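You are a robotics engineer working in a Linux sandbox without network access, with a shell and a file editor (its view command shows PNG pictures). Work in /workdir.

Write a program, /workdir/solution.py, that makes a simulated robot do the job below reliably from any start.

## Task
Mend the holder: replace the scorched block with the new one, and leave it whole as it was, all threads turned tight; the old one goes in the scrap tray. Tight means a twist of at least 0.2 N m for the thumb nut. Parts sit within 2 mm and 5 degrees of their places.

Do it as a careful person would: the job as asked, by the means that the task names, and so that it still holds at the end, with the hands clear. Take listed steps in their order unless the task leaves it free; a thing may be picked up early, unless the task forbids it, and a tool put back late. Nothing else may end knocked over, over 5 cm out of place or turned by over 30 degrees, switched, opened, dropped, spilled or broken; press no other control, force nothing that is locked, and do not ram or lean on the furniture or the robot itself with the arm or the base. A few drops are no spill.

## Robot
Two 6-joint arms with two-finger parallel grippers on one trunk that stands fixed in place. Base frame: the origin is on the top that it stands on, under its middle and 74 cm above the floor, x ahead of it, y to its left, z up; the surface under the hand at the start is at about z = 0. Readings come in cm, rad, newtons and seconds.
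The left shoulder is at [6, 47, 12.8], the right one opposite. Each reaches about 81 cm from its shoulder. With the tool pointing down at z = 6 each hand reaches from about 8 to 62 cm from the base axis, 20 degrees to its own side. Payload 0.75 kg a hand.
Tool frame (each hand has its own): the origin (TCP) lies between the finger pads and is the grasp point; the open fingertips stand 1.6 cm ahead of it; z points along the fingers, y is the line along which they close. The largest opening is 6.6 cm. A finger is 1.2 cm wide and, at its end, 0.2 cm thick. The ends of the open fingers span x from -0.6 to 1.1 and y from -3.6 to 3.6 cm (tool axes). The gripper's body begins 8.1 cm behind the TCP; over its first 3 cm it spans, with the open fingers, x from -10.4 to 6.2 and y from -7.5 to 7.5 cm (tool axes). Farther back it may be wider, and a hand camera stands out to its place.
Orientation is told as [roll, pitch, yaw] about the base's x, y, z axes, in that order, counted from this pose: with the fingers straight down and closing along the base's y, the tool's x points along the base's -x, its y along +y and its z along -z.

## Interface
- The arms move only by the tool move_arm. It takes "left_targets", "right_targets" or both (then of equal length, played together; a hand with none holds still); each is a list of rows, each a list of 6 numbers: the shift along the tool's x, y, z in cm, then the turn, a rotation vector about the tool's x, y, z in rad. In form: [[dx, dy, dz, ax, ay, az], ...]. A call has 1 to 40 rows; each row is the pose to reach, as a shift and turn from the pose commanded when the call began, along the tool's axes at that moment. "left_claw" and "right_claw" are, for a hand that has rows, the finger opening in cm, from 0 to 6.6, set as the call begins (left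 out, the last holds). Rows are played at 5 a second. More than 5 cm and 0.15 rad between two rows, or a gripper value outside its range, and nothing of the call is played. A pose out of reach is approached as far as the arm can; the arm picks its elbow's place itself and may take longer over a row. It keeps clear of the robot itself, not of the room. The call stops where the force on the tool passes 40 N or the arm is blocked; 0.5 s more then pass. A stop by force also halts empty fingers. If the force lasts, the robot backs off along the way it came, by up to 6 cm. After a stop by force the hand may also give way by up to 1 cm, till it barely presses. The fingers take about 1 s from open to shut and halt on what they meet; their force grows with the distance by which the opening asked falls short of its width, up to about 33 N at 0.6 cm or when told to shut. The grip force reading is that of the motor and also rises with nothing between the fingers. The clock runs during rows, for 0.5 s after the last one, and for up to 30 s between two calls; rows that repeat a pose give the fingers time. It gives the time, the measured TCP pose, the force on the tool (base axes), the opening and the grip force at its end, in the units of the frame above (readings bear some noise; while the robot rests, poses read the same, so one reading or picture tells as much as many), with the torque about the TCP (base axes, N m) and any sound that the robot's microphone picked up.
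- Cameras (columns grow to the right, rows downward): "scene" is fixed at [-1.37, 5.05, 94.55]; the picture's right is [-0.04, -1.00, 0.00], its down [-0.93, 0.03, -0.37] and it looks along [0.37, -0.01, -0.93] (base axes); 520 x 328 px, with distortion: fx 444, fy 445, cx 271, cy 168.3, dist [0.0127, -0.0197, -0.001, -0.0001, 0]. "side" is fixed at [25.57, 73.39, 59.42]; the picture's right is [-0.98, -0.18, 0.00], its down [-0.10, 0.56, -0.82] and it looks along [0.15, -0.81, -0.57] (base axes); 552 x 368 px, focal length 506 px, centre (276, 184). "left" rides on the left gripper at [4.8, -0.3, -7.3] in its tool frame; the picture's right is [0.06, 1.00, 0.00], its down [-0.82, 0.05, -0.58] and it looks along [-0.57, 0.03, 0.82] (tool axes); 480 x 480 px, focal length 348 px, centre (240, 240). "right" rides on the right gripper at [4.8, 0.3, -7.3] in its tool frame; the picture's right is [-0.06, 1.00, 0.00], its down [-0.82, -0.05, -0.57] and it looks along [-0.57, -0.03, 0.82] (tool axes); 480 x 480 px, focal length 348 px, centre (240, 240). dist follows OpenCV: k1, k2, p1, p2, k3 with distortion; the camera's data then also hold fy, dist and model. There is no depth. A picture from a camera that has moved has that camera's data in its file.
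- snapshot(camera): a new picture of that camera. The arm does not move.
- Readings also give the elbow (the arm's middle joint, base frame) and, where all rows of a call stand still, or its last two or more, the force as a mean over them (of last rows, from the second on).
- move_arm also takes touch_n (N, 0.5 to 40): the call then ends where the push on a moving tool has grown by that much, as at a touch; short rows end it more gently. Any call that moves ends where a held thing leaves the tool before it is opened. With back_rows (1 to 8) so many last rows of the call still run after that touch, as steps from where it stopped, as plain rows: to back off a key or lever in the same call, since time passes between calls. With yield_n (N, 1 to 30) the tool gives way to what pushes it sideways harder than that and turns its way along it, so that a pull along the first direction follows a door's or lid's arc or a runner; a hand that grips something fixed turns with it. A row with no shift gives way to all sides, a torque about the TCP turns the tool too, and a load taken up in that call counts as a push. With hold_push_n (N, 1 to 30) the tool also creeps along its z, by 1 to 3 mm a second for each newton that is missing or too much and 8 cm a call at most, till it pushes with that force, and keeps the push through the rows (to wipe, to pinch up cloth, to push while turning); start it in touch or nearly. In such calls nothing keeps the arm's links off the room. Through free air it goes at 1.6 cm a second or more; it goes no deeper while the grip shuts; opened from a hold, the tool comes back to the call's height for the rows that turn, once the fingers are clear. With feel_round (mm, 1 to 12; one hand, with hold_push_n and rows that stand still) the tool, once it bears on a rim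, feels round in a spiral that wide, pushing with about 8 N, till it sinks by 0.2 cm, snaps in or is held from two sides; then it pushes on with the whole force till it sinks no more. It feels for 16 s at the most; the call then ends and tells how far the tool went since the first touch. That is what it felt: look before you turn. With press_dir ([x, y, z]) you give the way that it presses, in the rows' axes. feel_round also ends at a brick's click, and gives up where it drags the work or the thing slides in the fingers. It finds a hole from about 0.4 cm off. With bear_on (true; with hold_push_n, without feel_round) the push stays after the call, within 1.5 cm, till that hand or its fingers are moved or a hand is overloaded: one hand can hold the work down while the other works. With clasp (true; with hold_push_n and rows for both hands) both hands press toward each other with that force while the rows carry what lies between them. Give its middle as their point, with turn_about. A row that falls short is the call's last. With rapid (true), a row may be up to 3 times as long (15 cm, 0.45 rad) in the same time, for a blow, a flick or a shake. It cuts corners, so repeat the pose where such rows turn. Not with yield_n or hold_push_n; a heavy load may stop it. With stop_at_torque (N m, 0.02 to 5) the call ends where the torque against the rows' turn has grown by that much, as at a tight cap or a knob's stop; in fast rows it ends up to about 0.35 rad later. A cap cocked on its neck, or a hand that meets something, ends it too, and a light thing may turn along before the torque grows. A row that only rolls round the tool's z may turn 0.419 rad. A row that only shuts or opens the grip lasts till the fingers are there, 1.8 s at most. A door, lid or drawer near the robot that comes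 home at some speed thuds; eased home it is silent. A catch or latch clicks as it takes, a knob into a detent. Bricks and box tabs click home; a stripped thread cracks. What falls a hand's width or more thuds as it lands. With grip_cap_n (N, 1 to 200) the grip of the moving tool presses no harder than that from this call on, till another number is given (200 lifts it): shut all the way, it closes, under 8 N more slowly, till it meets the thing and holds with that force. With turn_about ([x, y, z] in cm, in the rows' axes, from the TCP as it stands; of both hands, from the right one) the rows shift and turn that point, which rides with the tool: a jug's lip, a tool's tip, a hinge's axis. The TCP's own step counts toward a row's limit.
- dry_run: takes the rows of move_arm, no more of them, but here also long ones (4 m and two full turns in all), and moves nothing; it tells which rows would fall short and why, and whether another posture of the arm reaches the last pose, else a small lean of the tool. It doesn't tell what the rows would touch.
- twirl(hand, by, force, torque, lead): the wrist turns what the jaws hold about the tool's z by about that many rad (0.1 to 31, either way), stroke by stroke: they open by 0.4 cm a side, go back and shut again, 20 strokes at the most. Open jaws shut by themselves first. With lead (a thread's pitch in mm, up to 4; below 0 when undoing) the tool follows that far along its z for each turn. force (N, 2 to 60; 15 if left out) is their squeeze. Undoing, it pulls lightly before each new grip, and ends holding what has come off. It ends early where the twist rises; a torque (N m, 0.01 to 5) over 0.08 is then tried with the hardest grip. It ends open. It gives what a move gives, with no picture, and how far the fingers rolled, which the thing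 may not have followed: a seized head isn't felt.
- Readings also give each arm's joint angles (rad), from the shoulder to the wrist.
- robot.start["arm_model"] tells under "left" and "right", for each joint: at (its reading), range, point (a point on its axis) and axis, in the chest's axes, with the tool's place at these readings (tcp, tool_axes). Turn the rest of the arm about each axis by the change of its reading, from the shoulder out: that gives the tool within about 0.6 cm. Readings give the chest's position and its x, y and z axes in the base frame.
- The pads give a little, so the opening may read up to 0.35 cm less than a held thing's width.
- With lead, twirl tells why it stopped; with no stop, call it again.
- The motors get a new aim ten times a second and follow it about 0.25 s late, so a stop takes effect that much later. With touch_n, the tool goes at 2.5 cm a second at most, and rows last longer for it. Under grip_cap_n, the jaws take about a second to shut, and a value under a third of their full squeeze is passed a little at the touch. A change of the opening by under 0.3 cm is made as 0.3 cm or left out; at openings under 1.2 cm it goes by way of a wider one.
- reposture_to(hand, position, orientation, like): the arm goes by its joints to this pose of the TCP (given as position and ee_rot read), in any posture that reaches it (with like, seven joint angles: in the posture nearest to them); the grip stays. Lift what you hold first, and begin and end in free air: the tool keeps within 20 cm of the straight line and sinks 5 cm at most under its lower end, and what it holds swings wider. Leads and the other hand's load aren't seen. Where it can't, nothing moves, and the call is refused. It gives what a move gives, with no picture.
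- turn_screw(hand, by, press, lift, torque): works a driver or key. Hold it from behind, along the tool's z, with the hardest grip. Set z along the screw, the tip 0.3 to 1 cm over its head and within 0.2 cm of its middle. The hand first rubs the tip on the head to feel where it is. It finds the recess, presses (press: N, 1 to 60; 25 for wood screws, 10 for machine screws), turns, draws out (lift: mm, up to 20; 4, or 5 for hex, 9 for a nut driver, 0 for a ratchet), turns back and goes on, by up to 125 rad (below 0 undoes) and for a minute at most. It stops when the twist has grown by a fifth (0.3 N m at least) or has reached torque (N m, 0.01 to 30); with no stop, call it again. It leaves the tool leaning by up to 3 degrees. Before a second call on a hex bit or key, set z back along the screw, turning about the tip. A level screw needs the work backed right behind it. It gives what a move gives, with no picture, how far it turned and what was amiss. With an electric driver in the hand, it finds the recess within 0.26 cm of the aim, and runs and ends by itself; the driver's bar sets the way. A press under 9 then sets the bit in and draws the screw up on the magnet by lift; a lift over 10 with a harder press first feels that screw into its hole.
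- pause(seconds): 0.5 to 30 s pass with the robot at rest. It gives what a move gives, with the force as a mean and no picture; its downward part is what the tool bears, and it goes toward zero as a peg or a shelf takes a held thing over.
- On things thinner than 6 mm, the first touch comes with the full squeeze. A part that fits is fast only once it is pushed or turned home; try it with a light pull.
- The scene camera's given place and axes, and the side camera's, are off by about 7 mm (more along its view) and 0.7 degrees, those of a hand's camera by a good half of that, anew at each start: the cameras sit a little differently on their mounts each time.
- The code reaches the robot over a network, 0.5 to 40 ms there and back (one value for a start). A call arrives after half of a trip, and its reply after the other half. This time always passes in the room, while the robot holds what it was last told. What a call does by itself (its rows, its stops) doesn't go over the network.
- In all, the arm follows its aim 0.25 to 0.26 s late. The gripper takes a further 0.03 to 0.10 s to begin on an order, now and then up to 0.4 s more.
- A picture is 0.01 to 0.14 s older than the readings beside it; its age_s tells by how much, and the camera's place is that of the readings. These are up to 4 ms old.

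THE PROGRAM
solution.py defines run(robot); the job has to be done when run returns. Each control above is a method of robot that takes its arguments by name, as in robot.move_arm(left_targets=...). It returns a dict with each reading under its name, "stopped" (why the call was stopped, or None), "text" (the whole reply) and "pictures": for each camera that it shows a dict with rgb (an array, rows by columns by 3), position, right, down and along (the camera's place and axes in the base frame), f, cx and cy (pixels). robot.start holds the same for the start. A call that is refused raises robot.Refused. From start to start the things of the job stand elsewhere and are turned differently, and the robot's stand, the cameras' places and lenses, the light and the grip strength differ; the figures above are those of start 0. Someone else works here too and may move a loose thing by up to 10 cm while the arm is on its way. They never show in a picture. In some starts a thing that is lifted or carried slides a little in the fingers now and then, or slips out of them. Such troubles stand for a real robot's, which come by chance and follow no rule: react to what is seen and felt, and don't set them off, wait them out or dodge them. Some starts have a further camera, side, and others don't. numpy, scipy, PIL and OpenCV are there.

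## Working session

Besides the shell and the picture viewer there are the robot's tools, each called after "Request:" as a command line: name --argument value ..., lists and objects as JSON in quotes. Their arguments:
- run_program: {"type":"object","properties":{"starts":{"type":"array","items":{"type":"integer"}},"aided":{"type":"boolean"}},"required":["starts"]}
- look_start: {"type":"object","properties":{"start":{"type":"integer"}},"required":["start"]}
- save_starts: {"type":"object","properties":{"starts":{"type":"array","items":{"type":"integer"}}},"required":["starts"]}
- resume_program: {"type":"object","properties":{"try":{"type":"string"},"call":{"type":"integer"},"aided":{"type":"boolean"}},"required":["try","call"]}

Start 0 reads:
clock: 0.0
left_position: [29.23, 20.06, 28.56]
left_ee_rot: [0.016, 0.014, -0.003]
left_wrist_force: [0.8, 0.4, 0.0]
left_wrist_torque: [-0.01, 0.0, -0.03]
left_width: 6.59
left_grip_force: 0.2
left_joint angles: [0.859, 0.019, 0.0, 1.354, 0.002, 1.789, 0.855]
left_elbow: [10.29, 41.98, 42.69]
right_position: [33.6, -10.05, 22.45]
right_ee_rot: [-0.016, 0.012, 0.009]
right_wrist_force: [0.0, 0.2, 0.7]
right_wrist_torque: [-0.03, 0.0, -0.01]
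right_width: 6.59
right_grip_force: 0.0
right_joint angles: [0.929, 0.386, 0.0, 1.051, 0.002, 1.726, 0.92]
right_elbow: [16.11, -33.61, 38.4]
chest position: [0.0, -0.02, 12.79]
chest axes: [[1.0, 0.0, 0.0], [0.0, 1.0, 0.0], [0.0, 0.0, 1.0]]
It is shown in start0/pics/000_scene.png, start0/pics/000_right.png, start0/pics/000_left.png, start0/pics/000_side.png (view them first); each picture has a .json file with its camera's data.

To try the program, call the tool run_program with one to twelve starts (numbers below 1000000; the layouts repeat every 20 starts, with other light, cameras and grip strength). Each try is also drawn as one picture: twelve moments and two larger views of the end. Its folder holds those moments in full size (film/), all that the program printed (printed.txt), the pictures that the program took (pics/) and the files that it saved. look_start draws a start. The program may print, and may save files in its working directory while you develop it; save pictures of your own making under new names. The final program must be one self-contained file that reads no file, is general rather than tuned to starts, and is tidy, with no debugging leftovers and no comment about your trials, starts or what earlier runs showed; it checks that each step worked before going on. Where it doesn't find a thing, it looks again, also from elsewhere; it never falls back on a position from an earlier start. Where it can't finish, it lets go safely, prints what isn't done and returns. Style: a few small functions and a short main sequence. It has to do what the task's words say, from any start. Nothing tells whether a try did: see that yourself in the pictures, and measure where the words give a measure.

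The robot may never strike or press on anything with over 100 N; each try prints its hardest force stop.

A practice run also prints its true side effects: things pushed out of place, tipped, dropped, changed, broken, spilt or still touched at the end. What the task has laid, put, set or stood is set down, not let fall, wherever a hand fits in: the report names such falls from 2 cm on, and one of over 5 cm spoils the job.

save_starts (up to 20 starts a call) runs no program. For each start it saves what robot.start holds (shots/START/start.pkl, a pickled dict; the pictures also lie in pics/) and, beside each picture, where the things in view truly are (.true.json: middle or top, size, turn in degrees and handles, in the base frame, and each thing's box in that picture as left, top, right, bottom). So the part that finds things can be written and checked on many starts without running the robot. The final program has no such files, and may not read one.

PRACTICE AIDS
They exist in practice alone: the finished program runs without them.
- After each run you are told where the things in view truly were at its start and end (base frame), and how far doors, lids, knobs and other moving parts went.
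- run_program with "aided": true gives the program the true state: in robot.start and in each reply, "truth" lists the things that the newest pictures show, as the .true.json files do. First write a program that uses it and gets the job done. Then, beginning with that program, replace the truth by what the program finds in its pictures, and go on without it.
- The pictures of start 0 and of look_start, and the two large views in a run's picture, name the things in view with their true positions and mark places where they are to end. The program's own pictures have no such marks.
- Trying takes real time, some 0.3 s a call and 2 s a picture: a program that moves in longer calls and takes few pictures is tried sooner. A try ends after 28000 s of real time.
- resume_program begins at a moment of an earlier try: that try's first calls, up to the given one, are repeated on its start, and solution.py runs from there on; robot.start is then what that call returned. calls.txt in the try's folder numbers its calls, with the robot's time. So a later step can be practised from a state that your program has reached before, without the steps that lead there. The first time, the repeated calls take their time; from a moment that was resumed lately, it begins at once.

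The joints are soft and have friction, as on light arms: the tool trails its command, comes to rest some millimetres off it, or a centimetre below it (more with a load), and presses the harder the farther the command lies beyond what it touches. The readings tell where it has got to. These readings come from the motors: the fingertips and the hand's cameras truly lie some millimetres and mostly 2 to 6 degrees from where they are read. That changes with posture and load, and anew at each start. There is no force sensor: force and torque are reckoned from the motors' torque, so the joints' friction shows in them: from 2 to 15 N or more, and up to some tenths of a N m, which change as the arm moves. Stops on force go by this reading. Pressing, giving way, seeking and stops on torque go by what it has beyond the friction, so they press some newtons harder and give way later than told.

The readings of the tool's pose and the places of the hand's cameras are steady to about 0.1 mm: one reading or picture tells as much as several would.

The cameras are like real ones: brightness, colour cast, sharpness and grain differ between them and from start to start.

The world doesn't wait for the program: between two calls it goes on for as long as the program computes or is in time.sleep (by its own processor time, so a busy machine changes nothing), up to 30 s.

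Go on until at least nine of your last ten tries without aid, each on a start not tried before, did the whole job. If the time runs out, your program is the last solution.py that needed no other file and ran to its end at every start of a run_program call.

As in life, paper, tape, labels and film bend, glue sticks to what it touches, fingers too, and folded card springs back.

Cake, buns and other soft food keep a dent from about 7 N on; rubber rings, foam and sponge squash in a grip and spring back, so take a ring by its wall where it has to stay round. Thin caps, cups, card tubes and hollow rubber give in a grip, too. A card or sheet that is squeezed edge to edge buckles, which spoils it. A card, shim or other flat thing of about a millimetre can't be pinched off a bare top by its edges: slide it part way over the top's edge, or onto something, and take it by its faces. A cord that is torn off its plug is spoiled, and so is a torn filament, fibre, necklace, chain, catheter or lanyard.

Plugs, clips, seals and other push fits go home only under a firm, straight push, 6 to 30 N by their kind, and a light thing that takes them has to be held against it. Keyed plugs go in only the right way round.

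```bash
cd /workdir; ls -laR . | head -50; cat start0/pics/*.json; nproc; free -g; python3 -V; pip list 2>/dev/null
```

```text
.:
total 16
drwxr-xr-x  4 agent agent 4096 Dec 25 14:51 .
drwxr-xr-x 22 root  root  4096 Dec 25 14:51 ..
drwxr-xr-x  2 agent agent 4096 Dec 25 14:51 pics
drwxr-xr-x  3 agent agent 4096 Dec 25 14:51 start0

./pics:
total 8
drwxr-xr-x 2 agent agent 4096 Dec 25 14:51 .
drwxr-xr-x 4 agent agent 4096 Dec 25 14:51 ..

./start0:
total 12
drwxr-xr-x 3 agent agent 4096 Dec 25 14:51 .
drwxr-xr-x 4 agent agent 4096 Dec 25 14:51 ..
drwxr-xr-x 2 agent agent 4096 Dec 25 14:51 pics

./start0/pics:
total 1180
drwxr-xr-x 2 agent agent   4096 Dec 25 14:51 .
drwxr-xr-x 3 agent agent   4096 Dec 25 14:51 ..
-rw-r--r-- 1 agent agent    195 Jan  1  1970 000_left.json
-rw-r--r-- 1 agent agent 297268 Jan  1  1970 000_left.png
-rw-r--r-- 1 agent agent    196 Jan  1  1970 000_right.json
-rw-r--r-- 1 agent agent 302713 Jan  1  1970 000_right.png
-rw-r--r-- 1 agent agent    273 Jan  1  1970 000_scene.json
-rw-r--r-- 1 agent agent 262487 Jan  1  1970 000_scene.png
-rw-r--r-- 1 agent agent    194 Jan  1  1970 000_side.json
-rw-r--r-- 1 agent agent 312205 Jan  1  1970 000_side.png
{"position": [24.47, 19.64, 35.88], "right": [-0.0557, 0.9983, 0.0155], "down": [0.8242, 0.0372, 0.5649], "along": [0.5635, 0.0442, -0.8249], "f": 348.3, "cx": 240.0, "cy": 240.0, "age_s": 0.026}{"position": [28.9, -9.64, 29.81], "right": [0.0511, 0.9986, -0.0173], "down": [0.8239, -0.0324, 0.5658], "along": [0.5645, -0.0431, -0.8243], "f": 348.3, "cx": 240.0, "cy": 240.0, "age_s": 0.024}{"position": [-1.37, 5.05, 94.55], "right": [-0.037, -0.9993, 0.0], "down": [-0.9295, 0.0345, -0.3672], "along": [0.3669, -0.0136, -0.9302], "f": 444.0, "cx": 271.0, "cy": 168.3, "fy": 445.0, "dist": [0.0127, -0.0197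, -0.001, -0.0001, 0], "model": "radial", "age_s": 0.061}{"position": [25.57, 73.39, 59.42], "right": [-0.983, -0.1834, 0.0], "down": [-0.1044, 0.5593, -0.8223], "along": [0.1508, -0.8084, -0.569], "f": 505.5, "cx": 276.0, "cy": 184.0, "age_s": 0.074}2
               total        used        free      shared  buff/cache   available
Mem:               3           0           3           0           0           3
Swap:              0           0           0
Python 3.13.15
```

View /workdir/start0/pics/000_scene.png

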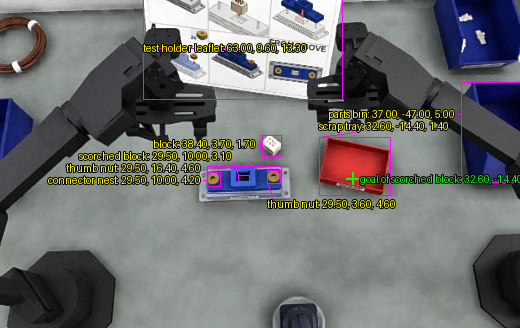

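View /workdir/start0/pics/000_right.png

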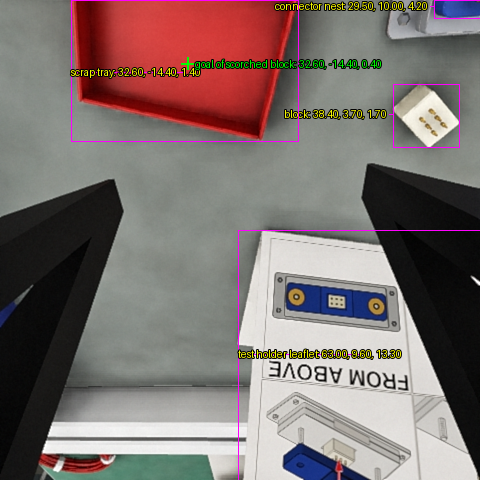

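View /workdir/start0/pics/000_left.png

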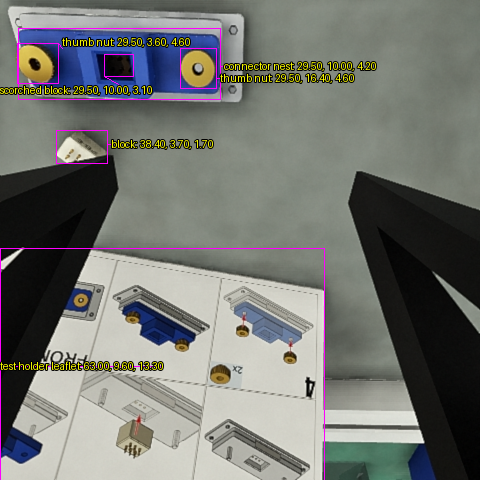

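View /workdir/start0/pics/000_side.png

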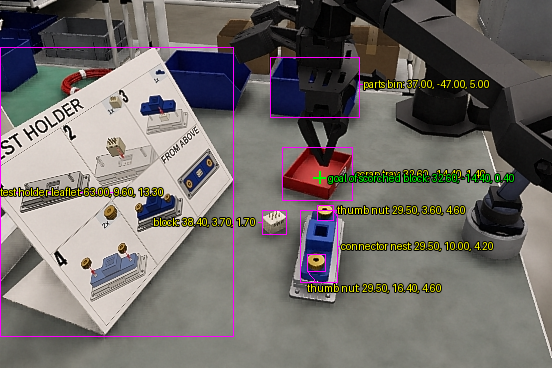

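Request:
save_starts --starts '[0,1,2,3,4,5,6,7,8,9,10,11,12,13,14,15,16,17,18,19]'

```text
shots/0: start.pkl, pics/000_scene.true.json, pics/000_right.true.json, pics/000_left.true.json, pics/000_side.true.json
shots/1: start.pkl, pics/000_scene.true.json, pics/000_right.true.json, pics/000_left.true.json, pics/000_side.true.json
shots/2: start.pkl, pics/000_scene.true.json, pics/000_right.true.json, pics/000_left.true.json, pics/000_side.true.json
shots/3: start.pkl, pics/000_scene.true.json, pics/000_right.true.json, pics/000_left.true.json, pics/000_side.true.json
shots/4: start.pkl, pics/000_scene.true.json, pics/000_right.true.json, pics/000_left.true.json, pics/000_side.true.json
shots/5: start.pkl, pics/000_scene.true.json, pics/000_right.true.json, pics/000_left.true.json, pics/000_side.true.json
shots/6: start.pkl, pics/000_scene.true.json, pics/000_right.true.json, pics/000_left.true.json, pics/000_side.true.json
shots/7: start.pkl, pics/000_scene.true.json, pics/000_right.true.json, pics/000_left.true.json, pics/000_side.true.json
shots/8: start.pkl, pics/000_scene.true.json, pics/000_right.true.json, pics/000_left.true.json, pics/000_side.true.json
shots/9: start.pkl, pics/000_scene.true.json, pics/000_right.true.json, pics/000_left.true.json, pics/000_side.true.json
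shots/10: start.pkl, pics/000_scene.true.json, pics/000_right.true.json, pics/000_left.true.json, pics/000_side.true.json
shots/11: start.pkl, pics/000_scene.true.json, pics/000_right.true.json, pics/000_left.true.json, pics/000_side.true.json
shots/12: start.pkl, pics/000_scene.true.json, pics/000_right.true.json, pics/000_left.true.json, pics/000_side.true.json
shots/13: start.pkl, pics/000_scene.true.json, pics/000_right.true.json, pics/000_left.true.json, pics/000_side.true.json
shots/14: start.pkl, pics/000_scene.true.json, pics/000_right.true.json, pics/000_left.true.json, pics/000_side.true.json
shots/15: start.pkl, pics/000_scene.true.json, pics/000_right.true.json, pics/000_left.true.json, pics/000_side.true.json
shots/16: start.pkl, pics/000_scene.true.json, pics/000_right.true.json, pics/000_left.true.json, pics/000_side.true.json
shots/17: start.pkl, pics/000_scene.true.json, pics/000_right.true.json, pics/000_left.true.json, pics/000_side.true.json
shots/18: start.pkl, pics/000_scene.true.json, pics/000_right.true.json, pics/000_left.true.json, pics/000_side.true.json
shots/19: start.pkl, pics/000_scene.true.json, pics/000_right.true.json, pics/000_left.true.json, pics/000_side.true.json
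```

```bash
cd /workdir; ls -R shots/0; for c in scene left; do cat shots/0/pics/000_$c.true.json; echo; done; python3 -c "
import pickle,pprint
s=pickle.load(open('shots/0/start.pkl','rb'))
for k,v in s.items():
    if k=='pictures':
        for c,p in v.items(): print(c,{a:(b if a!='rgb' else b.shape) for a,b in p.items()})
    else: print(k,repr(v))
"; python3 -c "
import numpy,scipy,cv2,PIL;print(numpy.__version__,scipy.__version__,cv2.__version__,PIL.__version__)
import matplotlib"; which gcc g++
```

```text
shots/0:
pics
start.pkl

shots/0/pics:
000_left.json
000_left.png
000_left.true.json
000_right.json
000_right.png
000_right.true.json
000_scene.json
000_scene.png
000_scene.true.json
000_side.json
000_side.png
000_side.true.json
{"time_s": 0.0, "things": [{"name": "block", "centre": [38.4, 3.7, 1.7], "size": [3.6, 2.6, 3.4], "yaw": -133.0, "tilt": 0, "foot_top_z": [0.0, 3.4], "box": [262, 135, 281, 156]}, {"name": "connector nest", "centre": [29.5, 10.0, 4.2], "size": [16.0, 4.4, 3.6], "yaw": -90.0, "tilt": 0, "foot_top_z": [2.4, 6.0], "box": [207, 166, 281, 193]}, {"name": "thumb nut", "centre": [29.5, 16.4, 4.6], "size": [2.6, 2.6, 1.6], "yaw": -90.0, "tilt": 0, "foot_top_z": [3.8, 5.4], "box": [207, 172, 220, 186]}, {"name": "thumb nut", "centre": [29.5, 3.6, 4.6], "size": [2.6, 2.6, 1.6], "yaw": -90.0, "tilt": 0, "foot_top_z": [3.8, 5.4], "box": [267, 170, 280, 183]}, {"name": "scorched block", "centre": [29.5, 10.0, 3.1], "size": [3.6, 2.6, 3.4], "yaw": -90.0, "tilt": 0, "foot_top_z": [1.4, 4.8], "box": [238, 175, 249, 181]}, {"name": "scrap tray", "top": [32.6, -14.4, 0.4], "size": [13.0, 9.0], "yaw": -105.0}, {"name": "scrap tray", "centre": [32.6, -14.4, 1.4], "size": [14.0, 10.0, 2.8], "yaw": -105.0, "tilt": 0, "foot_top_z": [0.0, 2.8], "box": [319, 137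, 390, 195]}, {"name": "test holder leaflet", "centre": [63.0, 9.6, 13.3], "size": [42.0, 19.3, 26.5], "yaw": -101.0, "tilt": 0, "foot_top_z": [0.0, 26.5], "box": [143, -3, 342, 99]}, {"name": "parts bin", "centre": [37.0, -47.0, 5.0], "size": [14.0, 21.0, 10.0], "yaw": -92.0, "tilt": 0, "foot_top_z": [0.0, 10.0], "box": [461, 82, 543, 182]}]}
{"time_s": 0.0, "things": [{"name": "block", "centre": [38.4, 3.7, 1.7], "size": [3.6, 2.6, 3.4], "yaw": -133.0, "tilt": 0, "foot_top_z": [0.0, 3.4], "box": [56, 130, 107, 163]}, {"name": "connector nest", "centre": [29.5, 10.0, 4.2], "size": [16.0, 4.4, 3.6], "yaw": -90.0, "tilt": 0, "foot_top_z": [2.4, 6.0], "box": [18, 28, 220, 99]}, {"name": "thumb nut", "centre": [29.5, 16.4, 4.6], "size": [2.6, 2.6, 1.6], "yaw": -90.0, "tilt": 0, "foot_top_z": [3.8, 5.4], "box": [180, 48, 216, 88]}, {"name": "thumb nut", "centre": [29.5, 3.6, 4.6], "size": [2.6, 2.6, 1.6], "yaw": -90.0, "tilt": 0, "foot_top_z": [3.8, 5.4], "box": [17, 43, 58, 83]}, {"name": "scorched block", "centre": [29.5, 10.0, 3.1], "size": [3.6, 2.6, 3.4], "yaw": -90.0, "tilt": 0, "foot_top_z": [1.4, 4.8], "box": [104, 54, 133, 76]}, {"name": "scrap tray", "top": [32.6, -14.4, 0.4], "size": [13.0, 9.0], "yaw": -105.0}, {"name": "scrap tray", "centre": [32.6, -14.4, 1.4], "size": [14.0, 10.0, 2.8], "yaw": -105.0, "tilt": 0, "foot_top_z": [0.0, 2.8]}, {"name": "test holder leaflet", "centre": [63.0, 9.6, 13.3], "size": [42.0, 19.3, 26.5], "yaw": -101.0, "tilt": 0, "foot_top_z": [0.0, 26.5], "box": [0, 248, 324, 480]}, {"name": "parts bin", "centre": [37.0, -47.0, 5.0], "size": [14.0, 21.0, 10.0], "yaw": -92.0, "tilt": 0, "foot_top_z": [0.0, 10.0]}]}
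stopped None
text 'clock: 0.0\nleft_position: [29.23, 20.06, 28.56]\nleft_ee_rot: [0.016, 0.014, -0.003]\nleft_wrist_force: [0.8, 0.4, 0.0]\nleft_wrist_torque: [-0.01, 0.0, -0.03]\nleft_width: 6.59\nleft_grip_force: 0.2\nleft_joint angles: [0.859, 0.019, 0.0, 1.354, 0.002, 1.789, 0.855]\nleft_elbow: [10.29, 41.98, 42.69]\nright_position: [33.6, -10.05, 22.45]\nright_ee_rot: [-0.016, 0.012, 0.009]\nright_wrist_force: [0.0, 0.2, 0.7]\nright_wrist_torque: [-0.03, 0.0, -0.01]\nright_width: 6.59\nright_grip_force: 0.0\nright_joint angles: [0.929, 0.386, 0.0, 1.051, 0.002, 1.726, 0.92]\nright_elbow: [16.11, -33.61, 38.4]\nchest position: [0.0, -0.02, 12.79]\nchest axes: [[1.0, 0.0, 0.0], [0.0, 1.0, 0.0], [0.0, 0.0, 1.0]]'
clock 0.0
left_position [29.23, 20.06, 28.56]
left_ee_rot [0.016, 0.014, -0.003]
left_wrist_force [0.8, 0.4, 0.0]
left_wrist_torque [-0.01, 0.0, -0.03]
left_width 6.59
left_grip_force 0.2
left_joint angles [0.859, 0.019, 0.0, 1.354, 0.002, 1.789, 0.855]
left_elbow [10.29, 41.98, 42.69]
right_position [33.6, -10.05, 22.45]
right_ee_rot [-0.016, 0.012, 0.009]
right_wrist_force [0.0, 0.2, 0.7]
right_wrist_torque [-0.03, 0.0, -0.01]
right_width 6.59
right_grip_force 0.0
right_joint angles [0.929, 0.386, 0.0, 1.051, 0.002, 1.726, 0.92]
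right_elbow [16.11, -33.61, 38.4]
chest position [0.0, -0.02, 12.79]
chest axes [[1.0, 0.0, 0.0], [0.0, 1.0, 0.0], [0.0, 0.0, 1.0]]
scene {'position': array([-1.37,  5.05, 94.55]), 'right': array([-0.037 , -0.9993,  0.    ]), 'down': array([-0.9295,  0.0345, -0.3672]), 'along': array([ 0.3669, -0.0136, -0.9302]), 'f': 444.0, 'cx': 271.0, 'cy': 168.3, 'fy': 445.0, 'dist': array([ 0.0127, -0.0197, -0.001 , -0.0001,  0.    ]), 'model': 'radial', 'age_s': 0.061, 'rgb': (328, 520, 3)}
right {'position': array([28.9 , -9.64, 29.81]), 'right': array([ 0.0511,  0.9986, -0.0173]), 'down': array([ 0.8239, -0.0324,  0.5658]), 'along': array([ 0.5645, -0.0431, -0.8243]), 'f': 348.3, 'cx': 240.0, 'cy': 240.0, 'age_s': 0.024, 'rgb': (480, 480, 3)}
left {'position': array([24.47, 19.64, 35.88]), 'right': array([-0.0557,  0.9983,  0.0155]), 'down': array([0.8242, 0.0372, 0.5649]), 'along': array([ 0.5635,  0.0442, -0.8249]), 'f': 348.3, 'cx': 240.0, 'cy': 240.0, 'age_s': 0.026, 'rgb': (480, 480, 3)}
side {'position': array([25.57, 73.39, 59.42]), 'right': array([-0.983 , -0.1834,  0.    ]), 'down': array([-0.1044,  0.5593, -0.8223]), 'along': array([ 0.1508, -0.8084, -0.569 ]), 'f': 505.5, 'cx': 276.0, 'cy': 184.0, 'age_s': 0.074, 'rgb': (368, 552, 3)}
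arm_model {'left': {'at': [0.85905, 0.0199, 0.0, 1.35455, 0.00105, 1.78809, 0.85451], 'range': [[-3.05433, 3.05433], [-1.81514, 1.22173], [0.0, 0.0], [0.03491, 3.10669], [-3.05433, 3.05433], [-1.8326, 2.19911], [-3.05433, 3.05433]], 'point': [[6.0, 47.0, -4.8], [6.0, 47.0, 0.0], [6.0, 47.0, 0.0], [10.28, 42.04, 29.88], [23.09, 27.19, 33.78], [29.5, 19.76, 35.73], [29.35, 19.92, 25.26]], 'axis': [[0.0, 0.0, -1.0], [0.7572, 0.6532, 0.0], [0.0, 0.0, 0.0], [0.7572, 0.6532, 0.0], [-0.6407, 0.7426, -0.1952], [0.7573, 0.6531, -0.001], [0.0144, -0.0151, 0.9998]], 'slides': [False, False, False, False, False, False, False], 'tcp': [29.22, 20.07, 15.76], 'tool_axes': [[-0.9999, 0.0037, 0.0137], [0.0039, 0.9999, 0.0151], [-0.0136, 0.0151, -0.9998]]}, 'right': {'at': [0.92834, 0.38485, 0.0, 1.05086, 0.00122, 1.72631, 0.91926], 'range': [[-3.05433, 3.05433], [-1.81514, 1.22173], [0.0, 0.0], [0.03491, 3.10669], [-3.05433, 3.05433], [-1.8326, 2.19911], [-3.05433, 3.05433]], 'point': [[6.0, -47.0, -4.8], [6.0, -47.0, 0.0], [6.0, -47.0, 0.0], [16.06, -33.56, 25.57], [27.93, -17.7, 28.26], [33.87, -9.76, 29.61], [33.73, -9.93, 19.14]], 'axis': [[0.0, 0.0, 1.0], [-0.8006, 0.5992, 0.0], [0.0, 0.0, 0.0], [-0.8006, 0.5992, 0.0], [0.5937, 0.7933, 0.1346], [-0.8007, 0.599, 0.0012], [-0.0133, -0.0158, -0.9998]], 'slides': [False, False, False, False, False, False, False], 'tcp': [33.61, -10.08, 9.64], 'tool_axes': [[-0.9999, -0.0084, 0.0126], [-0.0086, 0.9998, -0.0157], [-0.0125, -0.0158, -0.9998]]}}
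2.3.5 1.16.1 4.12.0 12.3.0Traceback (most recent call last):
  File "<string>", line 3, in <module>
    import matplotlib
ModuleNotFoundError: No module named 'matplotlib'
which: no gcc in (/usr/local/sbin:/usr/local/bin:/usr/sbin:/usr/bin:/sbin:/bin)
which: no g++ in (/usr/local/sbin:/usr/local/bin:/usr/sbin:/usr/bin:/sbin:/bin)
```

```bash
cd /workdir; mkdir -p dev view; cat > dev/summ.py <<'E'
import pickle,json,numpy as np,cv2,glob
ims=[]
for i in range(20):
    s=pickle.load(open(f'shots/{i}/start.pkl','rb'))
    T={}
    t=json.load(open(f'shots/{i}/pics/000_scene.true.json'))
    print('---',i,list(s['pictures']),s['left_position'],s['right_position'],s['chest position'],s['arm_model']['left']['point'][1],s['pictures']['scene']['position'],s['pictures']['scene']['rgb'].shape,s['pictures']['scene']['f'],s['pictures']['left']['f'],s['pictures']['right']['f'])
    for th in t['things']:
        if 'centre' in th: print('   ',th['name'],th['centre'],th['size'],th['yaw'],th['tilt'])
    im=s['pictures']['scene']['rgb']
    ims.append(cv2.resize(im,(520,328)))
for k in range(2):
    a=ims[k*10:(k+1)*10]+[ims[0]*0]*2
    g=np.vstack([np.hstack(a[r*3:r*3+3]) for r in range(4)])
    cv2.imwrite(f'view/scenes{k}.png',g[...,::-1])
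E
python3 dev/summ.py
```

```text
--- 0 ['scene', 'right', 'left', 'side'] [29.23, 20.06, 28.56] [33.6, -10.05, 22.45] [0.0, -0.02, 12.79] [6.0, 47.0, 0.0] [-1.37  5.05 94.55] (328, 520, 3) 444.0 348.3 348.3
    block [38.4, 3.7, 1.7] [3.6, 2.6, 3.4] -133.0 0
    connector nest [29.5, 10.0, 4.2] [16.0, 4.4, 3.6] -90.0 0
    thumb nut [29.5, 16.4, 4.6] [2.6, 2.6, 1.6] -90.0 0
    thumb nut [29.5, 3.6, 4.6] [2.6, 2.6, 1.6] -90.0 0
    scorched block [29.5, 10.0, 3.1] [3.6, 2.6, 3.4] -90.0 0
    scrap tray [32.6, -14.4, 1.4] [14.0, 10.0, 2.8] -105.0 0
    test holder leaflet [63.0, 9.6, 13.3] [42.0, 19.3, 26.5] -101.0 0
    parts bin [37.0, -47.0, 5.0] [14.0, 21.0, 10.0] -92.0 0
--- 1 ['scene', 'right', 'left', 'side'] [31.89, 15.14, 22.53] [33.41, -11.11, 26.2] [0.01, 0.0, 12.81] [6.0, 47.0, 0.0] [-7.73 -7.96 89.28] (328, 520, 3) 450.7 348.3 348.3
    block [31.6, 12.4, 1.7] [3.6, 2.6, 3.4] -45.0 0
    connector nest [24.5, 5.0, 4.2] [16.0, 4.4, 3.6] -90.0 0
    thumb nut [24.5, 11.4, 4.6] [2.6, 2.6, 1.6] -90.0 0
    thumb nut [24.5, -1.4, 4.6] [2.6, 2.6, 1.6] -90.0 0
    scorched block [24.5, 5.0, 3.1] [3.6, 2.6, 3.4] -90.0 0
    scrap tray [32.9, -17.2, 1.4] [14.0, 10.0, 2.8] -105.0 0
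    test holder leaflet [56.0, -1.1, 13.3] [42.0, 19.3, 26.5] -89.0 0
--- 2 ['scene', 'right', 'left', 'side'] [36.57, 20.14, 22.52] [32.83, -12.59, 22.44] [0.0, 0.01, 12.8] [6.0, 47.0, 0.0] [17.84  3.51 93.93] (328, 520, 3) 316.9 348.3 348.3
    block [37.4, 5.9, 1.7] [3.6, 2.6, 3.4] 168.0 0
    connector nest [29.5, 5.0, 4.2] [16.0, 4.4, 3.6] -90.0 0
    thumb nut [29.5, 11.4, 4.6] [2.6, 2.6, 1.6] -90.0 0
    thumb nut [29.5, -1.4, 4.6] [2.6, 2.6, 1.6] -90.0 0
    scorched block [29.5, 5.0, 3.1] [3.6, 2.6, 3.4] -90.0 0
    scrap tray [29.6, -13.3, 1.4] [14.0, 10.0, 2.8] 176.0 0
    test holder leaflet [59.4, -1.1, 13.3] [42.0, 19.3, 26.5] -104.0 0
    parts bin [37.0, -52.0, 5.0] [14.0, 21.0, 10.0] -92.0 0
--- 3 ['scene', 'right', 'left', 'side'] [31.31, 27.81, 31.52] [34.99, -3.93, 22.29] [0.01, -0.0, 12.81] [6.0, 47.0, 0.0] [ 6.81 10.73 96.39] (328, 520, 3) 410.5 348.3 348.3
    block [39.1, 8.4, 1.7] [3.6, 2.6, 3.4] -36.0 0
    connector nest [29.5, 15.0, 4.2] [16.0, 4.4, 3.6] -90.0 0
    thumb nut [29.5, 21.4, 4.6] [2.6, 2.6, 1.6] -90.0 0
    thumb nut [29.5, 8.6, 4.6] [2.6, 2.6, 1.6] -90.0 0
    scorched block [29.5, 15.0, 3.1] [3.6, 2.6, 3.4] -90.0 0
    scrap tray [25.3, -6.9, 1.4] [14.0, 10.0, 2.8] -70.0 0
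    test holder leaflet [59.1, 2.6, 13.3] [42.0, 19.3, 26.5] -79.0 0
    parts bin [37.0, -42.0, 5.0] [14.0, 21.0, 10.0] -92.0 0
--- 4 ['scene', 'right', 'left', 'side'] [29.34, 29.91, 30.16] [28.68, -0.51, 22.34] [-0.0, -0.0, 12.8] [6.0, 47.0, 0.0] [  0.48  36.68 128.83] (328, 520, 3) 450.7 348.3 348.3
    block [40.7, 40.9, 1.7] [3.6, 2.6, 3.4] 11.0 0
    connector nest [29.5, 15.0, 4.2] [16.0, 4.4, 3.6] -90.0 0
    thumb nut [29.5, 21.4, 4.6] [2.6, 2.6, 1.6] -90.0 0
    thumb nut [29.5, 8.6, 4.6] [2.6, 2.6, 1.6] -90.0 0
    scorched block [29.5, 15.0, 3.1] [3.6, 2.6, 3.4] -90.0 0
    scrap tray [34.7, -7.8, 1.4] [14.0, 10.0, 2.8] -96.0 0
    test holder leaflet [59.8, 19.1, 13.3] [42.0, 19.3, 26.5] -107.0 0
--- 5 ['scene', 'right', 'left', 'side'] [30.59, 17.75, 27.23] [32.67, -13.33, 25.73] [-0.01, -0.02, 12.79] [6.0, 47.0, 0.0] [  4.9  -11.59  90.35] (328, 520, 3) 380.1 348.3 348.3
    block [36.8, 6.9, 1.7] [3.6, 2.6, 3.4] 121.0 0
    connector nest [24.5, 5.0, 4.2] [16.0, 4.4, 3.6] -90.0 0
    thumb nut [24.5, 11.4, 4.6] [2.6, 2.6, 1.6] -90.0 0
    thumb nut [24.5, -1.4, 4.6] [2.6, 2.6, 1.6] -90.0 0
    scorched block [24.5, 5.0, 3.1] [3.6, 2.6, 3.4] -90.0 0
    scrap tray [33.8, -12.2, 1.4] [14.0, 10.0, 2.8] -82.0 0
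    test holder leaflet [58.0, 6.8, 13.3] [42.0, 19.3, 26.5] -77.0 0
    parts bin [32.0, -52.0, 5.0] [14.0, 21.0, 10.0] -92.0 0
--- 6 ['scene', 'right', 'left', 'side'] [28.29, 21.35, 30.23] [34.92, -4.32, 22.33] [-0.02, -0.0, 12.79] [6.0, 47.0, 0.0] [  0.78   1.56 128.15] (328, 520, 3) 450.7 348.3 348.3
    block [26.2, 17.0, 1.7] [3.6, 2.6, 3.4] 169.0 0
    connector nest [29.5, 5.0, 4.2] [16.0, 4.4, 3.6] -90.0 0
    thumb nut [29.5, 11.4, 4.6] [2.6, 2.6, 1.6] -90.0 0
    thumb nut [29.5, -1.4, 4.6] [2.6, 2.6, 1.6] -90.0 0
    scorched block [29.5, 5.0, 3.1] [3.6, 2.6, 3.4] -90.0 0
    scrap tray [42.1, 6.0, 1.4] [14.0, 10.0, 2.8] -106.0 0
    test holder leaflet [62.0, 0.1, 13.3] [42.0, 19.3, 26.5] -93.0 0
--- 7 ['scene', 'right', 'left', 'side'] [34.53, 6.98, 22.39] [34.43, -23.56, 22.61] [-0.0, -0.02, 12.79] [6.0, 47.0, 0.0] [-15.55   4.92 131.6 ] (328, 520, 3) 450.7 348.3 348.3
    block [35.9, -10.7, 1.7] [3.6, 2.6, 3.4] 126.0 0
    connector nest [29.5, 0.0, 4.2] [16.0, 4.4, 3.6] -90.0 0
    thumb nut [29.5, 6.4, 4.6] [2.6, 2.6, 1.6] -90.0 0
    thumb nut [29.5, -6.4, 4.6] [2.6, 2.6, 1.6] -90.0 0
    scorched block [29.5, 0.0, 3.1] [3.6, 2.6, 3.4] -90.0 0
    test holder leaflet [58.8, 1.8, 13.3] [42.0, 19.3, 26.5] -105.0 0
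    scrap tray [15.7, -13.1, 1.4] [14.0, 10.0, 2.8] 40.0 0
    parts bin [37.0, -57.0, 5.0] [14.0, 21.0, 10.0] -92.0 0
--- 8 ['scene', 'right', 'left', 'side'] [33.12, 25.54, 22.66] [28.6, -2.07, 22.36] [-0.02, 0.0, 12.79] [6.0, 47.0, 0.0] [ 39.52  13.77 132.32] (328, 520, 3) 450.7 348.3 348.3
    block [41.9, 16.9, 1.7] [3.6, 2.6, 3.4] 93.0 0
    connector nest [29.5, 10.0, 4.2] [16.0, 4.4, 3.6] -90.0 0
    thumb nut [29.5, 16.4, 4.6] [2.6, 2.6, 1.6] -90.0 0
    thumb nut [29.5, 3.6, 4.6] [2.6, 2.6, 1.6] -90.0 0
    scorched block [29.5, 10.0, 3.1] [3.6, 2.6, 3.4] -90.0 0
    scrap tray [36.6, -11.1, 1.4] [14.0, 10.0, 2.8] -85.0 0
    test holder leaflet [56.8, 17.0, 13.3] [42.0, 19.3, 26.5] -88.0 0
--- 9 ['scene', 'right', 'left', 'side'] [34.7, 23.32, 25.31] [34.31, -7.59, 22.34] [-0.02, 0.01, 12.82] [6.0, 47.0, 0.0] [ 15.95 -25.37  93.72] (328, 520, 3) 360.2 348.3 348.3
    block [24.0, 18.3, 1.7] [3.6, 2.6, 3.4] 81.0 0
    connector nest [29.5, 10.0, 4.2] [16.0, 4.4, 3.6] -90.0 0
    thumb nut [29.5, 16.4, 4.6] [2.6, 2.6, 1.6] -90.0 0
    thumb nut [29.5, 3.6, 4.6] [2.6, 2.6, 1.6] -90.0 0
    scorched block [29.5, 10.0, 3.1] [3.6, 2.6, 3.4] -90.0 0
    scrap tray [24.4, -16.3, 1.4] [14.0, 10.0, 2.8] -123.0 0
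    test holder leaflet [59.3, 15.1, 13.3] [42.0, 19.3, 26.5] -78.0 0
    parts bin [37.0, -47.0, 5.0] [14.0, 21.0, 10.0] -92.0 0
--- 10 ['scene', 'right', 'left', 'side'] [34.26, 8.18, 22.36] [36.07, -20.97, 22.51] [-0.02, 0.01, 12.8] [6.0, 47.0, 0.0] [ 13.32  -3.53 104.56] (328, 520, 3) 319.9 348.3 348.3
    block [22.3, 12.2, 1.7] [3.6, 2.6, 3.4] -73.0 0
    connector nest [24.5, 0.0, 4.2] [16.0, 4.4, 3.6] -90.0 0
    thumb nut [24.5, 6.4, 4.6] [2.6, 2.6, 1.6] -90.0 0
    thumb nut [24.5, -6.4, 4.6] [2.6, 2.6, 1.6] -90.0 0
    scorched block [24.5, 0.0, 3.1] [3.6, 2.6, 3.4] -90.0 0
    test holder leaflet [55.9, 11.0, 13.3] [42.0, 19.3, 26.5] -94.0 0
    scrap tray [21.8, -26.9, 1.4] [14.0, 10.0, 2.8] -77.0 0
    parts bin [32.0, -57.0, 5.0] [14.0, 21.0, 10.0] -92.0 0
--- 11 ['scene', 'right', 'left', 'side'] [31.31, 16.48, 22.55] [33.21, -11.56, 22.46] [0.01, 0.01, 12.81] [6.0, 47.0, 0.0] [ -6.54 -20.48 132.93] (328, 520, 3) 450.7 348.3 348.3
    block [48.5, 21.0, 1.7] [3.6, 2.6, 3.4] 173.0 0
    connector nest [29.5, 0.0, 4.2] [16.0, 4.4, 3.6] -90.0 0
    thumb nut [29.5, 6.4, 4.6] [2.6, 2.6, 1.6] -90.0 0
    thumb nut [29.5, -6.4, 4.6] [2.6, 2.6, 1.6] -90.0 0
    scorched block [29.5, 0.0, 3.1] [3.6, 2.6, 3.4] -90.0 0
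    test holder leaflet [55.5, -9.0, 13.3] [42.0, 19.3, 26.5] -84.0 0
    scrap tray [23.6, -22.8, 1.4] [14.0, 10.0, 2.8] -125.0 0
--- 12 ['scene', 'right', 'left', 'side'] [32.88, 12.89, 25.03] [32.94, -12.42, 25.52] [-0.0, 0.0, 12.8] [6.0, 47.0, 0.0] [  7.5  -12.79  92.59] (328, 520, 3) 327.0 348.3 348.3
    block [37.3, 18.1, 1.7] [3.6, 2.6, 3.4] 98.0 0
    connector nest [29.5, 0.0, 4.2] [16.0, 4.4, 3.6] -90.0 0
    thumb nut [29.5, 6.4, 4.6] [2.6, 2.6, 1.6] -90.0 0
    thumb nut [29.5, -6.4, 4.6] [2.6, 2.6, 1.6] -90.0 0
    scorched block [29.5, 0.0, 3.1] [3.6, 2.6, 3.4] -90.0 0
    scrap tray [27.3, -23.5, 1.4] [14.0, 10.0, 2.8] -94.0 0
    test holder leaflet [60.6, -4.4, 13.3] [42.0, 19.3, 26.5] -91.0 0
--- 13 ['scene', 'right', 'left', 'side'] [36.47, 44.52, 32.05] [39.45, -46.9, 20.25] [-0.01, -0.0, 12.81] [6.0, 47.0, 0.0] [  0.74  -4.61 112.1 ] (328, 520, 3) 411.7 348.3 348.3
    block [16.9, 22.2, 1.7] [3.6, 2.6, 3.4] -148.0 0
    connector nest [24.5, 15.0, 4.2] [16.0, 4.4, 3.6] -90.0 0
    thumb nut [24.5, 21.4, 4.6] [2.6, 2.6, 1.6] -90.0 0
    thumb nut [24.5, 8.6, 4.6] [2.6, 2.6, 1.6] -90.0 0
    scorched block [24.5, 15.0, 3.1] [3.6, 2.6, 3.4] -90.0 0
    parts bin [32.0, -42.0, 5.0] [14.0, 21.0, 10.0] -92.0 0
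    harness clip [58.9, -39.6, 1.2] [4.0, 1.4, 1.8] -20.0 0
    parts bin [61.0, -42.0, 5.0] [14.0, 21.0, 10.0] -88.0 0
    harness clip [61.1, -44.8, 1.2] [4.0, 1.4, 1.8] 10.0 0
    harness clip [67.0, -41.8, 1.2] [4.0, 1.4, 1.8] -82.0 0
    test holder leaflet [51.5, 20.8, 13.3] [42.0, 19.3, 26.5] -78.0 0
    parts bin [32.0, 71.0, 5.0] [14.0, 21.0, 10.0] -88.0 0
--- 14 ['scene', 'right', 'left', 'side'] [30.01, 18.71, 26.98] [34.87, -4.4, 22.34] [0.0, 0.01, 12.78] [6.0, 47.0, 0.0] [ 13.39   8.5  104.04] (328, 520, 3) 333.7 348.3 348.3
    block [21.3, 13.3, 1.7] [3.6, 2.6, 3.4] -80.0 0
    connector nest [29.5, 10.0, 4.2] [16.0, 4.4, 3.6] -90.0 0
    thumb nut [29.5, 16.4, 4.6] [2.6, 2.6, 1.6] -90.0 0
    thumb nut [29.5, 3.6, 4.6] [2.6, 2.6, 1.6] -90.0 0
    scorched block [29.5, 10.0, 3.1] [3.6, 2.6, 3.4] -90.0 0
    scrap tray [38.4, -10.7, 1.4] [14.0, 10.0, 2.8] -105.0 0
    test holder leaflet [61.2, 21.4, 13.3] [42.0, 19.3, 26.5] -92.0 0
--- 15 ['scene', 'right', 'left', 'side'] [29.36, 19.85, 27.16] [34.82, -4.45, 22.37] [-0.01, -0.0, 12.8] [6.0, 47.0, 0.0] [ -9.54  -1.95 131.74] (328, 520, 3) 450.7 348.3 348.3
    block [32.8, 9.7, 1.7] [3.6, 2.6, 3.4] -67.0 0
    connector nest [24.5, 10.0, 4.2] [16.0, 4.4, 3.6] -90.0 0
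    thumb nut [24.5, 16.4, 4.6] [2.6, 2.6, 1.6] -90.0 0
    thumb nut [24.5, 3.6, 4.6] [2.6, 2.6, 1.6] -90.0 0
    scorched block [24.5, 10.0, 3.1] [3.6, 2.6, 3.4] -90.0 0
    scrap tray [21.7, -12.0, 1.4] [14.0, 10.0, 2.8] -57.0 0
    test holder leaflet [52.9, 17.8, 13.3] [42.0, 19.3, 26.5] -89.0 0
--- 16 ['scene', 'right', 'left', 'side'] [32.84, 12.88, 22.49] [32.07, -14.69, 22.52] [-0.0, -0.02, 12.8] [6.0, 47.0, 0.0] [ 4.76  6.24 98.9 ] (328, 520, 3) 385.8 348.3 348.3
    block [21.7, 13.7, 1.7] [3.6, 2.6, 3.4] -128.0 0
    connector nest [29.5, 0.0, 4.2] [16.0, 4.4, 3.6] -90.0 0
    thumb nut [29.5, 6.4, 4.6] [2.6, 2.6, 1.6] -90.0 0
    thumb nut [29.5, -6.4, 4.6] [2.6, 2.6, 1.6] -90.0 0
    scorched block [29.5, 0.0, 3.1] [3.6, 2.6, 3.4] -90.0 0
    scrap tray [28.1, -24.5, 1.4] [14.0, 10.0, 2.8] -117.0 0
    test holder leaflet [54.4, 4.2, 13.3] [42.0, 19.3, 26.5] -93.0 0
--- 17 ['scene', 'right', 'left', 'side'] [28.2, 21.44, 30.12] [27.92, -6.85, 27.61] [0.0, 0.01, 12.79] [6.0, 47.0, 0.0] [-7.4  -0.33 96.82] (328, 520, 3) 450.7 348.3 348.3
    block [18.5, 2.8, 1.7] [3.6, 2.6, 3.4] -38.0 0
    connector nest [24.5, 10.0, 4.2] [16.0, 4.4, 3.6] -90.0 0
    thumb nut [24.5, 16.4, 4.6] [2.6, 2.6, 1.6] -90.0 0
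    thumb nut [24.5, 3.6, 4.6] [2.6, 2.6, 1.6] -90.0 0
    scorched block [24.5, 10.0, 3.1] [3.6, 2.6, 3.4] -90.0 0
    scrap tray [27.2, -10.9, 1.4] [14.0, 10.0, 2.8] -76.0 0
    test holder leaflet [53.1, 14.6, 13.3] [42.0, 19.3, 26.5] -100.0 0
--- 18 ['scene', 'right', 'left', 'side'] [33.64, 10.69, 22.43] [36.08, -20.98, 22.54] [0.01, 0.01, 12.78] [6.0, 47.0, 0.0] [-8.6   5.64 95.81] (328, 520, 3) 450.7 348.3 348.3
    block [32.5, 1.4, 1.7] [3.6, 2.6, 3.4] 97.0 0
    connector nest [24.5, 0.0, 4.2] [16.0, 4.4, 3.6] -90.0 0
    thumb nut [24.5, 6.4, 4.6] [2.6, 2.6, 1.6] -90.0 0
    thumb nut [24.5, -6.4, 4.6] [2.6, 2.6, 1.6] -90.0 0
    scorched block [24.5, 0.0, 3.1] [3.6, 2.6, 3.4] -90.0 0
    test holder leaflet [51.8, 7.5, 13.3] [42.0, 19.3, 26.5] -108.0 0
    scrap tray [22.9, -23.8, 1.4] [14.0, 10.0, 2.8] -98.0 0
    parts bin [32.0, -57.0, 5.0] [14.0, 21.0, 10.0] -92.0 0
--- 19 ['scene', 'right', 'left', 'side'] [33.95, 9.84, 25.33] [35.22, -22.38, 22.54] [0.0, -0.0, 12.79] [6.0, 47.0, 0.0] [  7.65 -23.86  97.94] (328, 520, 3) 372.5 348.3 348.3
    block [12.6, 3.3, 1.7] [3.6, 2.6, 3.4] 36.0 0
    connector nest [24.5, 0.0, 4.2] [16.0, 4.4, 3.6] -90.0 0
    thumb nut [24.5, 6.4, 4.6] [2.6, 2.6, 1.6] -90.0 0
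    thumb nut [24.5, -6.4, 4.6] [2.6, 2.6, 1.6] -90.0 0
    scorched block [24.5, 0.0, 3.1] [3.6, 2.6, 3.4] -90.0 0
    scrap tray [22.0, -24.1, 1.4] [14.0, 10.0, 2.8] -97.0 0
    test holder leaflet [55.0, 10.5, 13.3] [42.0, 19.3, 26.5] -75.0 0
    parts bin [32.0, -57.0, 5.0] [14.0, 21.0, 10.0] -92.0 0
```

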